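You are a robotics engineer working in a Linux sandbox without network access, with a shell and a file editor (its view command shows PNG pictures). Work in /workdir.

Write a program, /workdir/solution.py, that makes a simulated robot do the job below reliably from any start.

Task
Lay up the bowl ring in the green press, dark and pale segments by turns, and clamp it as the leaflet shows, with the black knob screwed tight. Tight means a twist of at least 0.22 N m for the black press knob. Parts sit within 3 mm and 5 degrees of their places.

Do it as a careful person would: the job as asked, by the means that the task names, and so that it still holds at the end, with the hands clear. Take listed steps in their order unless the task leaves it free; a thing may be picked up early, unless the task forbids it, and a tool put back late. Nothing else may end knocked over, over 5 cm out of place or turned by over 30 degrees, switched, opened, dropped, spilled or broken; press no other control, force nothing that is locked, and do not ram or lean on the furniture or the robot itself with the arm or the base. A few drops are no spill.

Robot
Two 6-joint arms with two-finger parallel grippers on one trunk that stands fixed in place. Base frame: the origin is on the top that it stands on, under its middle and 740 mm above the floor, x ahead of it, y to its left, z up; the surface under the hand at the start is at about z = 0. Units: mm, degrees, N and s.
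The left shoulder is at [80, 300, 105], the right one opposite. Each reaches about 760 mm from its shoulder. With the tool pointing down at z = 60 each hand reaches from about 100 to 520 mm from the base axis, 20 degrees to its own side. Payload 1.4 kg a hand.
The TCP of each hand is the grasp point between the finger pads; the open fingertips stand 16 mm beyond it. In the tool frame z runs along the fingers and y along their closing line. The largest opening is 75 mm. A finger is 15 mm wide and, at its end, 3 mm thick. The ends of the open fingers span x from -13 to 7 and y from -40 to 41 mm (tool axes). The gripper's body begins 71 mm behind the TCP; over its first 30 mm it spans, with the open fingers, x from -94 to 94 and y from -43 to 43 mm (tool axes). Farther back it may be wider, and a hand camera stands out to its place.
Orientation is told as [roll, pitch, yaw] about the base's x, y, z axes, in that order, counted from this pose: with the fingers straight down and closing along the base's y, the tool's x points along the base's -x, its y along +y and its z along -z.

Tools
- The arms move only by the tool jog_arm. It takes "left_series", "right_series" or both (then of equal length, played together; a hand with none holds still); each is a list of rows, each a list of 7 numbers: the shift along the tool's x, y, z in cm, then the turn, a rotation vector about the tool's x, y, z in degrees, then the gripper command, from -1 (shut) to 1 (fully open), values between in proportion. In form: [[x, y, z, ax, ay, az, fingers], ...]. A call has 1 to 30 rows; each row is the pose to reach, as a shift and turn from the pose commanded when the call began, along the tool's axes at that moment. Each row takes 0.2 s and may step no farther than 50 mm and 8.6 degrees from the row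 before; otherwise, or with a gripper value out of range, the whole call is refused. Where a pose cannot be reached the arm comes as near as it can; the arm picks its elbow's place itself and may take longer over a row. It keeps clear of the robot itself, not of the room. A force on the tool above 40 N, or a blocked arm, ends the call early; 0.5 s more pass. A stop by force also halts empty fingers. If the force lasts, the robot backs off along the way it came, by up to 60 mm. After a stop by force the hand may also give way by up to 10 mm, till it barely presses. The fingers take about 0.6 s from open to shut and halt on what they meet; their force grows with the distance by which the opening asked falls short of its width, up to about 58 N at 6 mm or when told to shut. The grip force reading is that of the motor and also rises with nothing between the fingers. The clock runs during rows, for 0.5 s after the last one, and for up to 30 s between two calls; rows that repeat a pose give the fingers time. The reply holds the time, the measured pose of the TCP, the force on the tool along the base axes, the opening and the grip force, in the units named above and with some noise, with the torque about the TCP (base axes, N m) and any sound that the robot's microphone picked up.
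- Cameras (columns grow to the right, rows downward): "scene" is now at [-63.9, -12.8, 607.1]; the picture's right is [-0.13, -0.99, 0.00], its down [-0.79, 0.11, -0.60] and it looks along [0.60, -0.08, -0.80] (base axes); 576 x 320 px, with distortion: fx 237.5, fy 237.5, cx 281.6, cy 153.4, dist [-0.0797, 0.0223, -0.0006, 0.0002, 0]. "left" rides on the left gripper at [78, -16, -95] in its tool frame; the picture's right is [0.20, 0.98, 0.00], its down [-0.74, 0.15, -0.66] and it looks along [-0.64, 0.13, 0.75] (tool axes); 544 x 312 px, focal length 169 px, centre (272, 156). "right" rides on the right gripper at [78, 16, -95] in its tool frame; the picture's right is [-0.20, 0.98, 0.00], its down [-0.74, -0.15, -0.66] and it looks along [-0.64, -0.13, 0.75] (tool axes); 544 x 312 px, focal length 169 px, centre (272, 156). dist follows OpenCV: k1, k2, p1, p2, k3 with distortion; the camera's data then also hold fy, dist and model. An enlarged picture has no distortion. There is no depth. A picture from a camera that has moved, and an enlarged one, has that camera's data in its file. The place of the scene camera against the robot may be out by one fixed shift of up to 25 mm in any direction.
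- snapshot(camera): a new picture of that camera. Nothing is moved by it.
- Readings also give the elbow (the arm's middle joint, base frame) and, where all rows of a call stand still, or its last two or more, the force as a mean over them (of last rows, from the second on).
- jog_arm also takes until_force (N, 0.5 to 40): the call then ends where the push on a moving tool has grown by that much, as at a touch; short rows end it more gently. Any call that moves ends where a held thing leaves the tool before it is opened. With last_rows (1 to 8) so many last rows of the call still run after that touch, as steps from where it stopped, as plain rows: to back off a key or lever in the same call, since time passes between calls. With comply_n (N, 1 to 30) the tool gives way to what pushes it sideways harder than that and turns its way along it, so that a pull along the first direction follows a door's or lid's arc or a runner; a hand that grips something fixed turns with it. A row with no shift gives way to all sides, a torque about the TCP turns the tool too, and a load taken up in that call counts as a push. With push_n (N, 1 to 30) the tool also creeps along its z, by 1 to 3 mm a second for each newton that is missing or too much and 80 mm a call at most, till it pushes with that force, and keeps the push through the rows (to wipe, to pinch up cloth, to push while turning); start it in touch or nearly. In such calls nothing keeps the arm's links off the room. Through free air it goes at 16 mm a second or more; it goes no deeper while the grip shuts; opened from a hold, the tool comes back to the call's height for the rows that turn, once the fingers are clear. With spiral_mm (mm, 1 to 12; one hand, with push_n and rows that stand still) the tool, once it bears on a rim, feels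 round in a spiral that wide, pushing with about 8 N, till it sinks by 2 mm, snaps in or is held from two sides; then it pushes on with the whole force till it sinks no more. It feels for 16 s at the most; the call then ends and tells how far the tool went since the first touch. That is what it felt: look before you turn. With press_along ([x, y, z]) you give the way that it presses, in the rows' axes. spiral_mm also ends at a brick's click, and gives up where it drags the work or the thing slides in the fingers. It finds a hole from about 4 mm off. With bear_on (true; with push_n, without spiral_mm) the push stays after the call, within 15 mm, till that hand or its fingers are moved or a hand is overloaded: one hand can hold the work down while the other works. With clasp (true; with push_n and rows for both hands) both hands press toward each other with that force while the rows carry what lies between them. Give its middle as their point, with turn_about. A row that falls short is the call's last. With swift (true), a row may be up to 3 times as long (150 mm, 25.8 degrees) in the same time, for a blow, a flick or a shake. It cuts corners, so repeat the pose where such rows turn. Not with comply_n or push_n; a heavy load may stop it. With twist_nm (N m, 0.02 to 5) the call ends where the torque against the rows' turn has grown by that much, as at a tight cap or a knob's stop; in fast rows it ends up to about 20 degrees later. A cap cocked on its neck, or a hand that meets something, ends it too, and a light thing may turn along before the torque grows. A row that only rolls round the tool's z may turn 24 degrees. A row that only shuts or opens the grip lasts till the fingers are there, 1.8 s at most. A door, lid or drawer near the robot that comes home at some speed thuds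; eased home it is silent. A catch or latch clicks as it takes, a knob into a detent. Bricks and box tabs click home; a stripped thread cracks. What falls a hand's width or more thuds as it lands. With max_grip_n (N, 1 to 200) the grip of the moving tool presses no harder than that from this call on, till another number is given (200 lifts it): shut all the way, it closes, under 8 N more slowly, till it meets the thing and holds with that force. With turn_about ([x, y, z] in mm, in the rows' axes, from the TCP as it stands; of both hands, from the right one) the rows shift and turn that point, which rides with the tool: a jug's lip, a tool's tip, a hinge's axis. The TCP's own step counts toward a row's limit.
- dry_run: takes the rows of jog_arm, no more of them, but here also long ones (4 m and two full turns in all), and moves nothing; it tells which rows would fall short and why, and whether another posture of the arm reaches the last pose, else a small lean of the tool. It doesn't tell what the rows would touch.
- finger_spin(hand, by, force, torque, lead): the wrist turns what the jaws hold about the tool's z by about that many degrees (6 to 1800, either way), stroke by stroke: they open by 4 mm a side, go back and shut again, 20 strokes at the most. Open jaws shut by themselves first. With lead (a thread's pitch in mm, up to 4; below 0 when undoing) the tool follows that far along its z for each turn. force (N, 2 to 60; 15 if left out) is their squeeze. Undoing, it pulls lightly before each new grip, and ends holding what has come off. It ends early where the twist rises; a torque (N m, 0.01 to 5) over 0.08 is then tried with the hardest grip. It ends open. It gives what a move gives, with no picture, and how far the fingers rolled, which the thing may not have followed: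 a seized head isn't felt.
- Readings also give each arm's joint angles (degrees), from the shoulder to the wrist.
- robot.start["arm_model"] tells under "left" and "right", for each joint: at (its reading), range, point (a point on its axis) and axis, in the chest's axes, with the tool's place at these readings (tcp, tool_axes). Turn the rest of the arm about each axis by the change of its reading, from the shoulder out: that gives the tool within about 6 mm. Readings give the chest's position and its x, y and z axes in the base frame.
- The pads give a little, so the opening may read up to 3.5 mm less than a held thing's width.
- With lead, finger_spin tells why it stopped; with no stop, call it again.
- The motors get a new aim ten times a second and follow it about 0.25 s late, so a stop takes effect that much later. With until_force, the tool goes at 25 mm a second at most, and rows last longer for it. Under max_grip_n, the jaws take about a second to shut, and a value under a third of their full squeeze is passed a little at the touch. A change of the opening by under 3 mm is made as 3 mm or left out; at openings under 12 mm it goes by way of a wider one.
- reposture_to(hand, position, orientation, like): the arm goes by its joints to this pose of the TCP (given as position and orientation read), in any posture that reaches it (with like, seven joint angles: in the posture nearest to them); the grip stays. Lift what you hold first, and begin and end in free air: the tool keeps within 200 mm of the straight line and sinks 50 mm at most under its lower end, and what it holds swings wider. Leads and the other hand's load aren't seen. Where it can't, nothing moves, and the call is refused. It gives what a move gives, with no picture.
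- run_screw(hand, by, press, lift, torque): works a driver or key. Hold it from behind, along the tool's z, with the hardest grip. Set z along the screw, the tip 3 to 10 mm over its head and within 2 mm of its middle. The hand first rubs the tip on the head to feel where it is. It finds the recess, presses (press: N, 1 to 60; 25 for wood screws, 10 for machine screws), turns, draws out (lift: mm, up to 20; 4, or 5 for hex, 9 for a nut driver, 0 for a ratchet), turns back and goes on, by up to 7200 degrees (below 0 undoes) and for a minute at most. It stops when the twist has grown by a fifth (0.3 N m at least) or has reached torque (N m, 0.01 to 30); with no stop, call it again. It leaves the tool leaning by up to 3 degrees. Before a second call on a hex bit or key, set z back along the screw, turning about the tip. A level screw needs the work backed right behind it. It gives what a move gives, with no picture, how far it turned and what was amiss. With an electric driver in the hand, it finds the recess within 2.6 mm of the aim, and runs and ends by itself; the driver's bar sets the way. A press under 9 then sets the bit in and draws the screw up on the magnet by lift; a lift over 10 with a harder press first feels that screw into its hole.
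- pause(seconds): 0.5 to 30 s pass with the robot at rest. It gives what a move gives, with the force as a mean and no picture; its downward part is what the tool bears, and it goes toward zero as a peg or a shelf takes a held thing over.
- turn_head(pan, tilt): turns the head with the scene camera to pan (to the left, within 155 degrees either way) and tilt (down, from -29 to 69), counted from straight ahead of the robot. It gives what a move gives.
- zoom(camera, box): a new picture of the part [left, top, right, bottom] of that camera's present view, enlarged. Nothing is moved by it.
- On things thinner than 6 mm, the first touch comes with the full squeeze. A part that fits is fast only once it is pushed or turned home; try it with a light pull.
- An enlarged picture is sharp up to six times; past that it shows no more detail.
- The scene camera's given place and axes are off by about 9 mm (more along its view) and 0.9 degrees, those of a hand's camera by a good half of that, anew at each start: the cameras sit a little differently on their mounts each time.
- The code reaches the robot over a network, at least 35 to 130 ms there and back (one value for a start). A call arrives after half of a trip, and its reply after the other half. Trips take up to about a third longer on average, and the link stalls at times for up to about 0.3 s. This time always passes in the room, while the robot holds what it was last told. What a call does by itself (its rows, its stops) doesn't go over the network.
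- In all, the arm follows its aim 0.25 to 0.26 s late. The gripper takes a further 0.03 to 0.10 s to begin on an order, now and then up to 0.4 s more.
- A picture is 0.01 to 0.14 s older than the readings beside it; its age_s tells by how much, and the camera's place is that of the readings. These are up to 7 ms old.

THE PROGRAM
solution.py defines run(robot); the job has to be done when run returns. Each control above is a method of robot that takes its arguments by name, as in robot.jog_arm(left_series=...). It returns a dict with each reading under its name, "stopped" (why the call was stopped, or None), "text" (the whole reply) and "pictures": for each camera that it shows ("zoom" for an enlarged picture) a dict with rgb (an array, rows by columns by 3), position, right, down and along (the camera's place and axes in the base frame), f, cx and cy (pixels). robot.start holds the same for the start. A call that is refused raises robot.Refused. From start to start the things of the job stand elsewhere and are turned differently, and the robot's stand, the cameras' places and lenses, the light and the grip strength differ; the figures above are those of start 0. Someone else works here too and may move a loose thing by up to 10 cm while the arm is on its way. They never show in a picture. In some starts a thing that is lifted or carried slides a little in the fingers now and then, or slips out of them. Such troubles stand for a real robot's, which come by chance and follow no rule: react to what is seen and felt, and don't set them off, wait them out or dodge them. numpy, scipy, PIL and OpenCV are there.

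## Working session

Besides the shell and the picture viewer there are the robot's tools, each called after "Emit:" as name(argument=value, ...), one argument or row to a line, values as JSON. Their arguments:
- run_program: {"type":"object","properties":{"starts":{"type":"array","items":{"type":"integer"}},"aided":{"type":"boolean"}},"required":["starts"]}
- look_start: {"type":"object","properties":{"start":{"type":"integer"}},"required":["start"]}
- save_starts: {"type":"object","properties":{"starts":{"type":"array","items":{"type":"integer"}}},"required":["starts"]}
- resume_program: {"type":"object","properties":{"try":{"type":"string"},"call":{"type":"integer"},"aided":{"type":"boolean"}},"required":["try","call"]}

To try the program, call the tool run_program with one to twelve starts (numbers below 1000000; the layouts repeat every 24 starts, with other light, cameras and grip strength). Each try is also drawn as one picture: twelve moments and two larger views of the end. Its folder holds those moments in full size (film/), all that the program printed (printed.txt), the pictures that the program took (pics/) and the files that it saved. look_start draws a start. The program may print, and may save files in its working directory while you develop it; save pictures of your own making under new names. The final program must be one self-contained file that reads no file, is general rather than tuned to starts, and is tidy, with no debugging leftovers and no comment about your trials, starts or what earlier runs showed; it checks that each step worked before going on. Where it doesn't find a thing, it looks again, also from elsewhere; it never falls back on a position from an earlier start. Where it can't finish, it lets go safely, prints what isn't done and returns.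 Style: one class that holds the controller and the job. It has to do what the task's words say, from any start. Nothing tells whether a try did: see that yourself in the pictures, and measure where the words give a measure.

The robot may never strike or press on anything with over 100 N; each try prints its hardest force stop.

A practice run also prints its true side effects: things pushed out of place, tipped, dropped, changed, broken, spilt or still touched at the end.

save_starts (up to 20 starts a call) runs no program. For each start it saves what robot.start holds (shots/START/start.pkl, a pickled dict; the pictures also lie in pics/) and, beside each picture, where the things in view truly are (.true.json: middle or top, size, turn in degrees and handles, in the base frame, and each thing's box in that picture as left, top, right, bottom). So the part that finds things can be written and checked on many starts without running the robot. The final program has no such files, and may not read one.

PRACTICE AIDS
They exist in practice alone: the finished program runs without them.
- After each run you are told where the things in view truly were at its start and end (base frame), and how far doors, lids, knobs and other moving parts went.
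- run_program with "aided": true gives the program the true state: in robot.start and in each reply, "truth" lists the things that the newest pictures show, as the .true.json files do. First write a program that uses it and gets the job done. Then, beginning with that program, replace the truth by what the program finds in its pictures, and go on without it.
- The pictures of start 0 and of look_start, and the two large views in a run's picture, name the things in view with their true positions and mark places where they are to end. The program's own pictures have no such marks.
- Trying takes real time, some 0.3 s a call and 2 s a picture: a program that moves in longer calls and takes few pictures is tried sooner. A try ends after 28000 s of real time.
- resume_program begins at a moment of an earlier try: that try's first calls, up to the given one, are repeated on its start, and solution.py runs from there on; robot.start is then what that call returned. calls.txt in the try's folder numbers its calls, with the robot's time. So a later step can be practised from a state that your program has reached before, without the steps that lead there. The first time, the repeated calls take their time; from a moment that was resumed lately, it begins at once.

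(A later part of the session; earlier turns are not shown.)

```bash
cd /workdir && ls -la . src dev && cat mk.sh && cat src/00* 2>/dev/null; cat src/10_geo.py src/20_solids.py
```

```text
.:
total 56
drwxr-xr-x  9 agent agent 4096 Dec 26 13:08 .
drwxr-xr-x 22 root  root  4096 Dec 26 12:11 ..
drwxr-xr-x  3 agent agent 4096 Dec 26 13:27 dev
-rwxr-xr-x  1 agent agent   54 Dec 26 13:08 mk.sh
-rw-r--r--  1 agent agent  658 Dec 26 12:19 mont.py
drwxr-xr-x  2 agent agent 4096 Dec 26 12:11 pics
drwxr-xr-x 21 agent agent 4096 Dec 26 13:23 runs
drwxr-xr-x 26 agent agent 4096 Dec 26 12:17 shots
-rw-r--r--  1 agent agent  610 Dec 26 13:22 solution.py
drwxr-xr-x  2 agent agent 4096 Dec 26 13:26 src
drwxr-xr-x  3 agent agent 4096 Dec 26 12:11 start0
drwxr-xr-x  2 agent agent 4096 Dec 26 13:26 tmp
-rw-r--r--  1 agent agent  394 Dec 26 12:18 tools_view.py

dev:
total 164
drwxr-xr-x 3 agent agent  4096 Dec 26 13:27 .
drwxr-xr-x 9 agent agent  4096 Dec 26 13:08 ..
drwxr-xr-x 2 agent agent  4096 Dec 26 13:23 __pycache__
-rw-r--r-- 1 agent agent  1039 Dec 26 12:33 an1.py
-rw-r--r-- 1 agent agent  1187 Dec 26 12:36 an2.py
-rw-r--r-- 1 agent agent   839 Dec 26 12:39 an3.py
-rw-r--r-- 1 agent agent  2540 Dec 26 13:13 dv.py
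-rw-r--r-- 1 agent agent  1196 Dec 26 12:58 fing.py
-rw-r--r-- 1 agent agent  1170 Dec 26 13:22 harness.py
-rw-r--r-- 1 agent agent 62390 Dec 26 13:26 job.py
-rw-r--r-- 1 agent agent  3250 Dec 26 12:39 kin.py
-rw-r--r-- 1 agent agent   680 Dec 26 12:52 look7.py
-rw-r--r-- 1 agent agent   741 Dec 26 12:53 look8.py
-rw-r--r-- 1 agent agent  3866 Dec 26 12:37 pressgeo.py
-rw-r--r-- 1 agent agent  1219 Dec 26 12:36 pressgeo2.py
-rw-r--r-- 1 agent agent   433 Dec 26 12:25 rec.py
-rw-r--r-- 1 agent agent  1778 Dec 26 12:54 stat1.py
-rw-r--r-- 1 agent agent  1551 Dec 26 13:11 t1.py
-rw-r--r-- 1 agent agent  1520 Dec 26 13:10 t2.py
-rw-r--r-- 1 agent agent   569 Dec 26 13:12 t3.py
-rw-r--r-- 1 agent agent  1775 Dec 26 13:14 t4.py
-rw-r--r-- 1 agent agent   530 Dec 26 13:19 t5.py
-rw-r--r-- 1 agent agent   597 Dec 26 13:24 t6.py
-rw-r--r-- 1 agent agent  2196 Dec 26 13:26 t7.py
-rw-r--r-- 1 agent agent  1082 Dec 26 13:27 t8.py
-rw-r--r-- 1 agent agent  3007 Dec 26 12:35 vis0.py

src:
total 84
drwxr-xr-x 2 agent agent  4096 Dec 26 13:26 .
drwxr-xr-x 9 agent agent  4096 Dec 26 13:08 ..
-rw-r--r-- 1 agent agent  4794 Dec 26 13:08 10_geo.py
-rw-r--r-- 1 agent agent  6274 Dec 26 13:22 20_solids.py
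-rw-r--r-- 1 agent agent 12924 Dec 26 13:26 30_vision.py
-rw-r--r-- 1 agent agent  3855 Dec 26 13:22 40_grips.py
-rw-r--r-- 1 agent agent 25268 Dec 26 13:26 50_class.py
-rw-r--r-- 1 agent agent  9275 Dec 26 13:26 60_plan.py
#!/bin/sh
cat /workdir/src/*.py > /workdir/dev/job.py
"""Lay up a ten-segment bowl ring in its press and clamp it with plate, collar and knob.

Units are mm, degrees, N and s. A pose is a 4 x 4 matrix. The world frame is the base frame as the
scene camera sees it, levelled on the work board; each arm is calibrated against it on the press.
"""
from types import SimpleNamespace as Record

import cv2
import numpy as np
from numpy.linalg import inv, norm, solve
from scipy.spatial import ConvexHull
from scipy.spatial.transform import Rotation

# ---------------------------------------------------------------------------------- rigid motions

X, Y, Z = np.eye(3)
DOWN = np.diag([-1.0, 1.0, -1.0])  # the tool's axes at roll = pitch = yaw = 0


def pose(axes=np.eye(3), at=(0, 0, 0)):
    axes, at = np.asarray(axes), np.asarray(at)
    T = np.zeros(np.broadcast_shapes(axes.shape[:-2], at.shape[:-1]) + (4, 4))
    T[..., :3, :3], T[..., :3, 3], T[..., 3, 3] = axes, at, 1
    return T


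def turn(vector):
    return pose(Rotation.from_rotvec(vector, degrees=True).as_matrix())


def shift(vector):
    return pose(at=vector)


def turn_vector(T):
    return Rotation.from_matrix(T[..., :3, :3]).as_rotvec(degrees=True)


def moved(T, points):
    return points @ np.swapaxes(T[..., :3, :3], -1, -2) + T[..., None, :3, 3]


def difference(A, B):
    """The shift and the turn, both along the world's axes, that lead from pose B to pose A."""
    return np.concatenate([A[..., :3, 3] - B[..., :3, 3], turn_vector(A @ inv(B))], -1)


def nudged(T, step):
    """Pose T after a shift and a turn about its own origin, as `difference` gives them."""
    return pose(turn(step[..., 3:])[..., :3, :3] @ T[..., :3, :3], T[..., :3, 3] + step[..., :3])


def tilt(direction):
    """The angle between a direction and the vertical."""
    return np.degrees(np.arccos(np.clip(direction[..., 2], -1, 1)))


def unit(vector):
    return vector / (norm(vector, axis=-1, keepdims=True) + 1e-12)


def ramp(value, zero, one):
    return np.clip((value - zero) / (one - zero), 0, 1)


# --------------------------------------------------------------------------------- arm kinematics

SHOULDER = {'left': np.array([60, 300, 105.1]), 'right': np.array([60, -300, 105.1])}
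UPPER_ARM, FOREARM, WRIST_LINK, FOREARM_BEND = 264.0, 252.25, 74.0, np.radians(13.76)
WRIST = np.array([-44, 0, -166.3])  # where the last two axes meet, in the tool frame
JOINT_RANGE = np.array([[-100, 100], [-60, 110], [20, 170], [-86, 86.5], [10, 170], [-116, 116]])


def forward(side, joints):
    """The tool's pose at the given joint angles (those of the left arm count as on the right)."""
    a, b, c, d, e, f = np.radians(np.moveaxis(joints, -1, 0))[..., None]
    out, across = np.cos(a) * X + np.sin(a) * Y, np.cos(a) * Y - np.sin(a) * X
    upper, fore, link = (np.sin(t) * out + np.cos(t) * Z for t in (b, b + c - FOREARM_BEND, b + c + d))
    z = np.cos(e) * across + np.sin(e) * link
    x = np.cross(across, link)
    x = np.cos(f) * x + np.sin(f) * np.cross(z, x)
    axes = np.stack([x, np.cross(z, x), z], -1)
    wrist = SHOULDER[side] + 20 * out + UPPER_ARM * upper + FOREARM * fore + WRIST_LINK * link
    return pose(axes, wrist - axes @ WRIST)


def inverse(side, T):
    """The joint angles that give a pose of the tool; NaN where it is too far away."""
    def dot(u, v):
        return (u * v).sum(-1, keepdims=True)

    x, z = T[..., :3, 0], T[..., :3, 2]
    wrist = T[..., :3, 3] + T[..., :3, :3] @ WRIST - SHOULDER[side]
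    a = np.arctan2(wrist[..., 1:2], wrist[..., :1])
    out, across = np.cos(a) * X + np.sin(a) * Y, np.cos(a) * Y - np.sin(a) * X
    pitch = np.arctan2(dot(z, out), z[..., 2:]) % (2 * np.pi)
    link = np.sin(pitch) * out + np.cos(pitch) * Z
    x0 = np.cross(across, link)
    reach, height = dot(wrist - WRIST_LINK * link, out) - 20, (wrist - WRIST_LINK * link)[..., 2:]
    cosine = (reach ** 2 + height ** 2 - UPPER_ARM ** 2 - FOREARM ** 2) / (2 * UPPER_ARM * FOREARM)
    c = np.arccos(np.where(abs(cosine) < 1, cosine, np.nan))
    b = np.arctan2(reach, height) - np.arctan2(FOREARM * np.sin(c), UPPER_ARM + FOREARM * cosine)
    c = c + FOREARM_BEND
    e = np.arccos(np.clip(dot(z, across), -1, 1))
    f = np.arctan2(dot(x, np.cross(z, x0)), dot(x, x0))
    return np.degrees(np.concatenate([a, b, c, pitch - b - c, e, f], -1))


def leeway(joints):
    """How far the joint nearest to the end of its range is from it; negative if out of reach."""
    room = np.minimum(joints - JOINT_RANGE[:, 0], JOINT_RANGE[:, 1] - joints).min(-1)
    return np.nan_to_num(room, nan=-99)


def jacobian(function, at, step=0.01):
    """How the pose(s) that a function returns change with each of its parameters."""
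    here = function(at)
    return np.stack([difference(function(at + d), here) / step for d in np.eye(len(at)) * step], -1)


# ------------------------------------------------------------------------------------ the things

BOARD_SIZE, BOARD_TOP = np.array([340, 700]), 14.0
PRESS_RADIUS, PRESS_FLOOR, RIM_HEIGHT, STEP_HEIGHT = 92.0, 27.5, 5.0, 3.0
STUD_RADIUS, STUD_TOP = 4.0, 100.0
RING_RADIUS = 64.0  # from the stud to the middle of a seated segment
HOLE_RADIUS, HUB_RADIUS = 4.2, 17.0


def polygon(radius, count, phase=0.0):
    angles = np.radians(phase + np.arange(count) * 360 / count)
    return radius * np.c_[np.cos(angles), np.sin(angles)]


def prism(outline, bottom, top):
    return np.vstack([np.c_[outline, np.full(len(outline), z)] for z in (bottom, top)])


def cylinder(radius, bottom, top, chamfer=0.0, count=24):
    rings = [prism(polygon(radius, count), bottom + chamfer, top - chamfer)]
    return np.vstack(rings + [prism(polygon(radius - chamfer, count), bottom, top)] * bool(chamfer))


def make_solid(pieces, gap, holes=(), keep=None):
    """A solid made of convex pieces, with points along its edges and the faces that meet there.

    `holes` are (height, way it faces) of the mouths of its bore; `keep` selects among the edges.
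    """
    hulls, edges = [], []
    for number, corners in enumerate(pieces):
        hull = ConvexHull(corners)
        hulls.append(np.unique(hull.equations.round(5), axis=0))
        normals = hull.equations[:, :3]
        for face, k in np.ndindex(hull.neighbors.shape):
            other = hull.neighbors[face, k]
            if other > face and normals[face] @ normals[other] < 0.9999:
                a, b = corners[np.delete(hull.simplices[face], k)]
                count = max(1, round(norm(b - a) / gap))
                edges += [[*(a + (b - a) * (i + 0.5) / count), *unit(b - a), *normals[face], *normals[other], number]
                          for i in range(count)]
    for height, way in holes:
        edges += [[*(HOLE_RADIUS * out), height, -out[1], out[0], 0, 0, 0, way, 0, 0, way, -1]
                  for out in polygon(1, 32)]
    points, along, face_a, face_b, piece = np.split(np.array(edges), [3, 6, 9, 12], axis=1)
    piece = piece[:, 0]
    use = np.ones(len(points), bool) if keep is None else keep(points, along)
    for number, planes in enumerate(hulls):
        use &= (piece == number) | (piece < 0) | (outside(planes, points - 0.4 * unit(face_a + face_b)) > -0.1)
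    sharp = ((face_a * face_b).sum(1) < 0.9) | (piece < 0)
    return Record(pieces=pieces, hulls=hulls, points=points[use], along=along[use], face_a=face_a[use],
                  face_b=face_b[use], piece=piece[use], sharp=sharp[use], radius=norm(points, axis=1).max())


def outside(planes, points):
    """How far points lie outside a convex piece (a lower bound; negative inside)."""
    return (points @ planes[:, :3].T + planes[:, 3]).max(-1)


def make_press():
    def decagon(apothem):
        return polygon(apothem / np.cos(np.radians(18)), 10, 18)

    def distinct(points, along):
        radius = norm(points[:, :2], axis=1)
        round_the_stud = abs((unit(points[:, :2]) * along[:, :2]).sum(1)) < 0.5
        return (radius < 10) | round_the_stud & (abs(along[:, 2]) < 0.5) & (points[:, 2] > BOARD_TOP + 1)

    inner, outer = decagon(75.7), decagon(83.0)
    rim = [prism([inner[i - 1], inner[i], outer[i], outer[i - 1]], PRESS_FLOOR, PRESS_FLOOR + RIM_HEIGHT)
           for i in range(10)]
    return make_solid([cylinder(PRESS_RADIUS, BOARD_TOP, PRESS_FLOOR, count=40),
                       prism(decagon(52.3), PRESS_FLOOR, PRESS_FLOOR + STEP_HEIGHT),
                       cylinder(STUD_RADIUS, PRESS_FLOOR + STEP_HEIGHT, STUD_TOP)] + rim, 4, keep=distinct)


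def leanings(tilts, count):
    """Level, and each of the tilts toward so many sides."""
    return [np.eye(4)] + [turn(angle * np.r_[way, 0]) for angle in tilts for way in polygon(1, count)]


def spins(span, step):
    return [turn(angle * Z) for angle in np.arange(0, span, step)]


BOARD = make_solid([prism(BOARD_SIZE / 2 * [[1, 1], [-1, 1], [-1, -1], [1, -1]], 0, BOARD_TOP)], 8,
                   keep=lambda points, along: points[:, 2] > BOARD_TOP - 0.1)
PRESS = make_press()
PRESS_BASE = make_solid(PRESS.pieces[:1], 4)

# A segment's x points out of the ring and its y along it. `rests` are the ways a part can lie on
# a level top, `guesses` the attitudes that a picture is searched for.
SEGMENT = make_solid([prism([[11, -24.2], [11, 24.2], [-11, 17.1], [-11, -17.1]], -11, 11)], 2)
SEGMENT.rests = [np.eye(4), turn(90 * Y), turn(-90 * Y), turn(90 * X) @ turn(-18 * Z)]
SEGMENT.guesses = np.array([lean @ spin @ rest for lean in leanings([27], 6) for rest in SEGMENT.rests[:3]
                            for spin in spins(360 if rest[2, 2] > 0.5 else 180, 15)]
                           + [spin @ SEGMENT.rests[3] for spin in spins(360, 15)])
COLLAR = make_solid([cylinder(13, -5, 5, 0.7)], 2, holes=[(5, 1), (-5, -1)])
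COLLAR.guesses = np.array(leanings([22, 45, 67, 90], 16))
KNOB = make_solid([cylinder(16.5, -3, 11, 1.2), cylinder(11, -11, -3, 0.5)]
                  + [cylinder(6.5, -3, 11, 1.5, 18) + np.r_[at, 0] for at in polygon(15.5, 6)], 3,
                  holes=[(11, 1), (-11, -1)])
KNOB.guesses = np.array([lean @ spin for lean in leanings([20], 8) + [turn(180 * X)] for spin in spins(60, 15)]
                        + [heading @ turn(angle * X) @ spin for angle in (38, 55, 72, 90, 115)
                           for heading in spins(360, 15) for spin in spins(60, 30)])
PLATE = make_solid([cylinder(78, -12, -4), cylinder(HUB_RADIUS, -4, 12, 0.8, 32)], 3, holes=[(12, 1)])
PLATE.guesses = np.eye(4)[None]
SOLIDS = {'dark': SEGMENT, 'pale': SEGMENT, 'plate': PLATE, 'collar': COLLAR, 'knob': KNOB}

# A finger in the tool frame, with its pad at y = 0: (z, x from, x to, thickness) from the tip back.
FINGER_SECTIONS = np.array([[16, -5.5, 6.5, 2], [-20, -37, 6.5, 6], [-45, -62, 7, 15], [-66, -95, 8, 23]])
FINGER = make_solid([np.array([[x, y, z] for z, x0, x1, thick in FINGER_SECTIONS[i:i + 2]
                               for x in (x0, x1) for y in (0, thick)]) for i in range(3)], 4)


def finger_poses(opening):
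    """The two fingers in the tool frame; the second is the mirror image of the first."""
    return [mirror @ shift(opening / 2 * Y) for mirror in (np.eye(4), np.diag([1.0, -1, 1, 1]))]
```

```bash
cd /workdir && cat src/30_vision.py src/40_grips.py
```

```text
# --------------------------------------------------------------------------------------- pictures

def chroma(rgb):
    """Per pixel: the log ratios of red to green and of green to blue."""
    level = np.log(cv2.GaussianBlur(rgb.astype(np.float32), (0, 0), 0.9) + 6)
    return level[..., :2] - level[..., 1:]


def white_point(rgb):
    """The chroma that bright grey surfaces have in this camera."""
    samples = chroma(rgb)[(rgb.mean(2) > 110) & (rgb.max(2) < 245)]
    white = np.zeros(2)
    for width in (0.15, 0.08, 0.05, 0.03, 0.03):
        near = samples[abs(samples - white).max(1) < width]
        white = np.median(near, 0) if len(near) else white
    return white


def camera_pose(picture):
    axes = np.c_[picture['right'], picture['down'], picture['along']]
    return pose(Rotation.from_matrix(axes).as_matrix(), picture['position'])


def make_view(picture, T, white):
    """A picture taken from pose T. `blockers` are the (solid, pose) known to stand in its way."""
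    rgb = picture['rgb'].astype(np.float32)
    red, yellow = np.moveaxis(chroma(rgb) - white, -1, 0).astype(np.float32)
    tone = np.log(rgb + 15)
    return Record(T=T, f=picture['f'], centre=np.array([picture['cx'], picture['cy']]) - 0.5, rgb=rgb,
                  size=np.array(rgb.shape[1::-1]), red=red, yellow=yellow, blockers=[], colours={},
                  grey=cv2.GaussianBlur(rgb.mean(2), (0, 0), 0.9), free=np.ones(rgb.shape[:2], np.uint8),
                  tone=tone - cv2.GaussianBlur(tone, (0, 0), 6))  # without soft shadows


def colour_map(view, kind):
    """How much each pixel has the colour of that kind of thing, from 0 to 1."""
    if kind not in view.colours:
        view.colours[kind] = colour_rule(view, kind)
    return view.colours[kind]


def colour_rule(view, kind):
    red, yellow = view.red, view.yellow
    warmth, gold = yellow + red, yellow - red
    if kind == 'dark':
        return ramp(warmth, 0.1, 0.25) * ramp(warmth, 1.1, 0.9) * ramp(gold, 0.01, -0.03)
    if kind == 'pale':
        return ramp(warmth, 0.05, 0.1) * ramp(gold, 0, 0.025) * ramp(gold, 0.17, 0.13) * ramp(yellow, 0.33, 0.27)
    if kind == 'collar':
        return ramp(gold, 0.13, 0.2) * ramp(yellow, 0.12, 0.22) * ramp(warmth, 0.05, 0.2)
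    if kind == 'knob':
        return ramp(view.grey, 100, 55) * ramp(abs(warmth), 0.3, 0.18) * ramp(abs(gold), 0.2, 0.1)
    if kind == 'press':
        return ramp(gold, 0.15, 0.3) * ramp(red, -0.05, -0.15)
    if kind == 'board':
        return ramp(warmth, -0.08, -0.2) * ramp(gold, 0.2, 0.12)
    return ramp(warmth, -0.28, -0.16) * ramp(warmth, 0.08, 0.03) * ramp(gold, 0.15, 0.1)  # it greys the board's blue


def project(view, points):
    seen = moved(inv(view.T), points)
    return seen[..., :2] / np.maximum(seen[..., 2:], 1) * view.f + view.centre


def point_at(view, pixels, height):
    """The points at a given height that show at the given pixels."""
    rays = (pixels - view.centre) / view.f @ view.T[:3, :2].T + view.T[:3, 2]
    return view.T[:3, 3] + rays * (height - view.T[2, 3]) / np.minimum(rays[..., 2:], -0.02)


def sample(image, pixels):
    pixels = pixels.astype(np.float32)
    return cv2.remap(image, pixels[..., 0], pixels[..., 1], cv2.INTER_LINEAR, borderMode=cv2.BORDER_REPLICATE)


def from_above(view, image, middle, size, cell, height):
    """An image as a map of the level plane at a given height, and the point that each cell shows."""
    x, y = (np.arange(-half, half + 1, cell) for half in np.broadcast_to(size, 2) / 2)
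    points = np.stack(np.broadcast_arrays(middle[0] + x[:, None], middle[1] + y, height), -1)
    pixels = project(view, points)
    return sample(image.astype(np.float32), pixels) * ((pixels >= 0) & (pixels < view.size)).all(-1), points


def fill(image, outlines):
    for corners in outlines:
        cv2.fillConvexPoly(image, cv2.convexHull((corners * 8).astype(np.int32)), 1, shift=3)
    return image


def silhouette(view, things):
    """The pixels that the (solid, pose) cover."""
    return fill(np.zeros(view.size[::-1], np.uint8),
                [project(view, moved(T, corners)) for solid, T in things for corners in solid.pieces])


def hidden(planes, eye, points, swell):
    """Whether a convex piece, grown by `swell`, lies between the eye and each point."""
    start = planes[:, :3] @ eye + planes[:, 3] - swell
    slope = (points - eye) @ planes[:, :3].T
    cross = -start / np.where(slope == 0, 1e-9, slope)
    return np.where(slope < 0, cross, 0).max(1) < np.where(slope < 0, 1, cross).min(1).clip(None, 1)


def visible_edges(view, solid, T):
    """The edge points of a solid that show: their indices, and which of them lie on its outline."""
    eye = moved(inv(T), view.T[None, :3, 3])[0]
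    front_a = (solid.face_a * (eye - solid.points)).sum(1) > 0
    front_b = (solid.face_b * (eye - solid.points)).sum(1) > 0
    pixels = project(view, moved(T, solid.points))
    index = np.flatnonzero(((front_a ^ front_b) | front_a & front_b & solid.sharp)
                           & ((pixels > 3) & (pixels < view.size - 4)).all(1))
    for number, planes in enumerate(solid.hulls):
        index = index[~hidden(planes, eye, solid.points[index], -0.2) | (solid.piece[index] == number)]
    for other, place in view.blockers:
        local = inv(place)
        for planes in other.hulls:
            points = moved(local @ T, solid.points[index])
            index = index[~hidden(planes, moved(local, view.T[None, :3, 3])[0], points, 1.0 if other is FINGER else -0.3)]
    return index, (front_a ^ front_b)[index]


def edge_evidence(view, solid, T, offsets, colour):
    """Look across each visible edge point, at the offsets in pixels, for a matching edge.

    With a colour map it is the outline of that colour that counts, else any sharp change of tone.
    Returns the strength at each offset, how each point moves with the pose, and the points' indices.
    """
    index, outline = visible_edges(view, solid, T)
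    if colour is not None:
        index = index[outline]
    if len(index) < 8:
        return None
    points = moved(T, solid.points[index])
    pixels = project(view, points)
    along = unit(project(view, points + 0.01 * solid.along[index] @ T[:3, :3].T) - pixels)
    across = along[:, ::-1] * [1, -1]
    seen = moved(inv(view.T), points)
    gain = (np.c_[across, -(across * seen[:, :2]).sum(1) / seen[:, 2]] * view.f / seen[:, 2:]) @ view.T[:3, :3].T
    outward = np.sign((gain * ((solid.face_a + solid.face_b)[index] @ T[:3, :3].T)).sum(1, keepdims=True) + 1e-9)
    across, gain = across * outward, gain * outward
    line = pixels[:, None] + offsets[:, None] * across[:, None]
    profile = sum(sample(view.tone if colour is None else colour, line + s * along[:, None]) for s in (-1.2, 0, 1.2)) / 3
    slope = np.gradient(profile, offsets, axis=1)
    if colour is None:
        strength = np.clip(norm(slope, axis=2) - 0.015, 0, None) ** 2
        strength /= strength.max(1, keepdims=True) + 0.05 ** 2
    else:
        strength = np.clip(-slope * 3, 0, None)
    return strength, np.c_[gain, np.radians(np.cross(points - T[:3, 3], gain))], index


def fit_pose(view, solid, guess, spread, searches, colour=None, axes=np.eye(3), start=None):
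    """Move a solid from a guessed pose till its edges lie on those in the picture.

    `spread` is the uncertainty of the guess (shift and turn along `axes`), `searches` how many
    pixels each round looks to either side. The result has the pose, its information matrix and
    the share of the visible edges that was found.
    """
    frame = np.kron(np.eye(2), axes)
    prior = frame @ np.diag(1.0 / np.square(spread)) @ frame.T
    fit = Record(T=guess if start is None else start, information=prior, support=0.0, count=0)
    for search in searches:
        step = max(0.5, search / 16)
        offsets = np.arange(-search, search + 0.1, step)
        evidence = edge_evidence(view, solid, fit.T, offsets, colour)
        if evidence is None:
            return Record(T=fit.T, information=prior, support=0.0, count=0)
        strength, J, fit.index = evidence
        pull, change = prior @ difference(guess, fit.T), np.zeros(6)
        for width in np.geomspace(search / 2, max(0.8, step * 1.2), 7):
            vote = strength * np.exp(-0.5 * ((offsets - (J @ change)[:, None]) / width) ** 2) * step
            total = vote.sum(1)
            weighted = J.T * total / (total + 0.35) / max(width, 1) ** 2
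            fit.information = weighted @ J + prior
            change = solve(fit.information, weighted @ (vote @ offsets / (total + 1e-9)) + pull)
        fit.T, fit.count = nudged(fit.T, change), len(total)
        fit.found = np.minimum(total / 0.9, 1)
        fit.support = fit.found.mean()
    return fit


def overlap(view, solid, T, colour):
    """How well a solid covers a patch of its colour: 1 at best, less for gaps in it or spill round it."""
    inside = silhouette(view, [(solid, T)])
    width = int(3 * view.f / norm(T[:3, 3] - view.T[:3, 3])) + 1
    halo = (cv2.dilate(inside, np.ones((2 * width + 1,) * 2, np.uint8)) - inside) * view.free
    inside = inside * view.free
    return (colour * inside).sum() / (inside.sum() + 2 * (colour * halo).sum() + 1)


def match_guesses(view, solid, near, colour):
    """A solid's guessed attitudes, each at its best place near a point, in order of how well they match.

    The picture is turned into a 64-cell window that faces the point. Each attitude is drawn in 40
    cells, as its area and as its edges in four directions, and slid over that window.
    """
    eye, cell = view.T[:3, 3], solid.radius / 17
    along = unit(near - eye)
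    right = unit(np.cross(view.T[:3, 1], along))
    window = Record(T=pose(np.c_[right, np.cross(along, right), along], eye), f=norm(near - eye) / cell,
                    centre=np.array([19.5, 19.5]), size=np.array([99, 99]), blockers=[])
    grid = (np.stack(np.meshgrid(np.arange(192), np.arange(192)), -1) - 95.5) * cell / 3
    pixels = project(view, near + grid @ window.T[:3, :2].T)
    known = sample(view.free, pixels) * ((pixels >= 0) & (pixels < view.size)).all(-1)
    down, across = np.gradient(cv2.GaussianBlur(sample(view.tone, pixels), (0, 0), 0.8), axis=(0, 1))
    slopes = np.stack([norm(x * down - y * across, axis=2) for x, y in polygon(1, 8)[:4]], -1)
    edges = ramp(slopes.max(2), 0.025, 0.07)[..., None] * (slopes / (slopes.max(2, keepdims=True) + 1e-6)) ** 8
    edges = np.minimum(2.2 * cv2.GaussianBlur(edges * known[..., None], (0, 0), 2.5), 1)
    patch = np.dstack([edges, (2 * sample(colour, pixels) - 1) * known]).reshape(64, 3, 64, 3, 5).mean((1, 3))
    shifts = np.lib.stride_tricks.sliding_window_view(patch.astype(np.float32), (40, 40, 5)).reshape(625, -1)
    poses = shift(near) @ solid.guesses
    drawn = np.zeros((len(poses), 40, 40, 5), np.float32)
    for T, drawing in zip(poses, drawn):
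        index = visible_edges(window, solid, T)[0]
        column, row = np.round(project(window, moved(T, solid.points[index]))).astype(int).clip(0, 39).T
        x, y = (solid.along[index] @ T[:3, :3].T @ window.T[:3, :2]).T
        drawing[row, column, np.round(np.arctan2(y, x) * 4 / np.pi).astype(int) % 4] = 1
        drawing /= drawing.sum()
        drawing[..., 4] = fill(np.zeros((40, 40), np.uint8), [project(window, moved(T, piece)) for piece in solid.pieces])
    drawn[..., 4] *= 0.6 / drawn[..., 4].sum((1, 2)).mean()
    scores = drawn.reshape(len(poses), -1) @ shifts.T
    rows, columns = np.divmod(scores.argmax(1), 25)
    poses[:, :3, 3] += (np.c_[columns, rows] - 12) * cell @ window.T[:3, :2].T
    return poses[np.argsort(-scores.max(1))]


GOOD_MERIT = {'dark': 1.7, 'pale': 1.65, 'plate': 1.45, 'collar': 1.55, 'knob': 1.45}


def is_level(T):
    return abs(T[..., 2, :3]).max(-1) > 0.999


def refit(view, kind, guess, lean=None):
    """Fit a part that lies within a few mm of a guess; its `merit` is about 2 at best."""
    solid, colour = SOLIDS[kind], colour_map(view, kind)
    mm = view.f / norm(guess[:3, 3] - view.T[:3, 3])
    lean = lean or (0.7 if is_level(guess) else 12)
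    spread = [8, 8, 5, lean, lean, 12]
    start = fit_pose(view, solid, guess, spread, [max(3, 4 * mm)], colour if solid is SEGMENT else None).T
    fit = fit_pose(view, solid, guess, spread, [max(3, 2.5 * mm), max(2.5, 1.2 * mm), 2.5], start=start)
    fit.overlap = overlap(view, solid, fit.T, colour)
    fit.merit = 0.7 * fit.overlap + 1.3 * fit.support + 0.06 * is_level(fit.T)
    return fit


def best_pose(view, kind, near):
    """The pose that best explains a part seen near a point."""
    poses = match_guesses(view, SOLIDS[kind], near, colour_map(view, kind))
    level = dict.fromkeys([np.flatnonzero(poses[:, 2, 2] > 0.999)[0], *np.flatnonzero(is_level(poses))[:3]])
    fits = [refit(view, kind, poses[i]) for i in level] + [refit(view, kind, T, 12) for T in poses[:7]]
    return max(fits, key=lambda fit: fit.merit)


# ------------------------------------------------------------------------------------------ grips

TIP = 16.0  # from the TCP to the fingertips
BODY = make_solid([prism([[-99, -48], [25, -48], [25, 48], [-99, 48]], -200, -68),
                   prism([[25, -35], [97, -35], [97, 35], [25, 35]], -130, -76)], 14)


def pinches(kind, T):
    """The lines along which a part can be pinched, in its own frame.

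    Each is (direction, a point on it, width, where that point may lie on the pad: x and depths
    behind the fingertip, whether the part can go to its place in that grip).
    """
    if SOLIDS[kind] is SEGMENT:
        ends = [(Y, 4 * X, 48.4, -1, (2, -1), False)] if abs(T[2, 0]) > 0.7 else []
        return [(X, 0 * X, 22, -4, (1, -2), True), (Z, 0 * X, 22, -4, (1, -2), False)] + ends
    if kind == 'knob':
        return ([(np.r_[way, 0], 4 * Z, 39.9, -4, (12, 9, 6), True) for way in polygon(1, 6, 30)[:3]]
                + [(np.r_[way, 0], 4 * Z, 44, -2, (9, 6), False) for way in polygon(1, 6)[:3]])
    level = unit(np.cross(T[2, :3], Z) + 1e-6 * X)
    diameters = [turn(angle * Z)[:3, :3] @ level for angle in range(0, 180, 15)]
    if kind == 'plate':
        return [(way, 4 * Z, 2 * HUB_RADIUS, -1, (5, 2, 0), True) for way in diameters]
    if abs(T[2, 2]) > 0.8:
        return [(way, 0 * X, 26, 0, (3, 1, -1), True) for way in diameters]
    return [(way, 0 * X, 26, -1, (6, 3), False) for way in diameters] + [(Z, 0 * X, 10, -2, (3, 0), False)]


def grips(kind, T):
    """Arrays of ways to take a part at pose T: `tool` as the fingers shut, `held` the part's pose in
    the tool once they have turned it square to the pads, `width`, `final` and `cost`."""
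    found = []
    pitch, roll = (a.ravel() for a in np.meshgrid(np.arange(-42, 43, 3.5), [0, -10, 10, -20, 20]))
    for direction, point, width, x, depths, final in pinches(kind, T):
        across = T[:3, :3] @ direction
        if abs(across[2]) > 0.72:
            continue
        down = unit(across[2] * across - Z)
        for y in (across, -across):
            square = pose(np.c_[np.cross(y, down), y, down], moved(T, point[None])[0]) @ turn(pitch[:, None] * Y)
            for rank, depth in enumerate(depths):
                back = shift([-x, 0, depth - TIP])
                tool = square @ turn(roll[:, None] * X) @ back
                cost = (tilt(-tool[:, :3, 2]) / 30) ** 2 + (roll / 8) ** 2 + 0.3 * rank
                use = np.flatnonzero((roll == 0) | (kind != 'plate'))
                found += [(tool[use], inv(square[use] @ back) @ T, np.full(len(use), width),
                           np.full(len(use), final), cost[use])]
    return Record(**dict(zip(('tool', 'held', 'width', 'final', 'cost'), map(np.concatenate, zip(*found)))))


def resting_attitudes(kind, T):
    """The attitudes in which a part may be set down: (attitude, cost, the lean from which it
    still falls into it). The one in which it goes to its place is free of cost."""
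    if SOLIDS[kind] is SEGMENT:
        return [(np.eye(4), 0, 30), (turn(180 * X), 0, 30), (turn(90 * Y), 20, 25), (turn(-90 * Y), 20, 25)]
    if kind == 'collar':
        return [(np.eye(4), 0, 42), (turn(180 * X), 0, 42)]
    if kind == 'knob':
        return [(np.eye(4), 0, 24)] + [(turn(90 * X) @ spin, 20, 20) for spin in spins(360, 60)]
    return [(np.eye(4), 0, 0)]


def lowest(solid, T):
    return min(moved(T, piece)[..., 2].min() for piece in solid.pieces)


def distance_to(things, points):
    """The least distance from some points to any of the (solid, pose), up to 40 mm."""
    least = 40.0
    for solid, T in things:
        near = points[norm(points - T[:3, 3], axis=1) < solid.radius + least]
        if len(near):
            local = moved(inv(T), near)
            least = min(least, *(outside(planes, local).min() for planes in solid.hulls))
    return least
```

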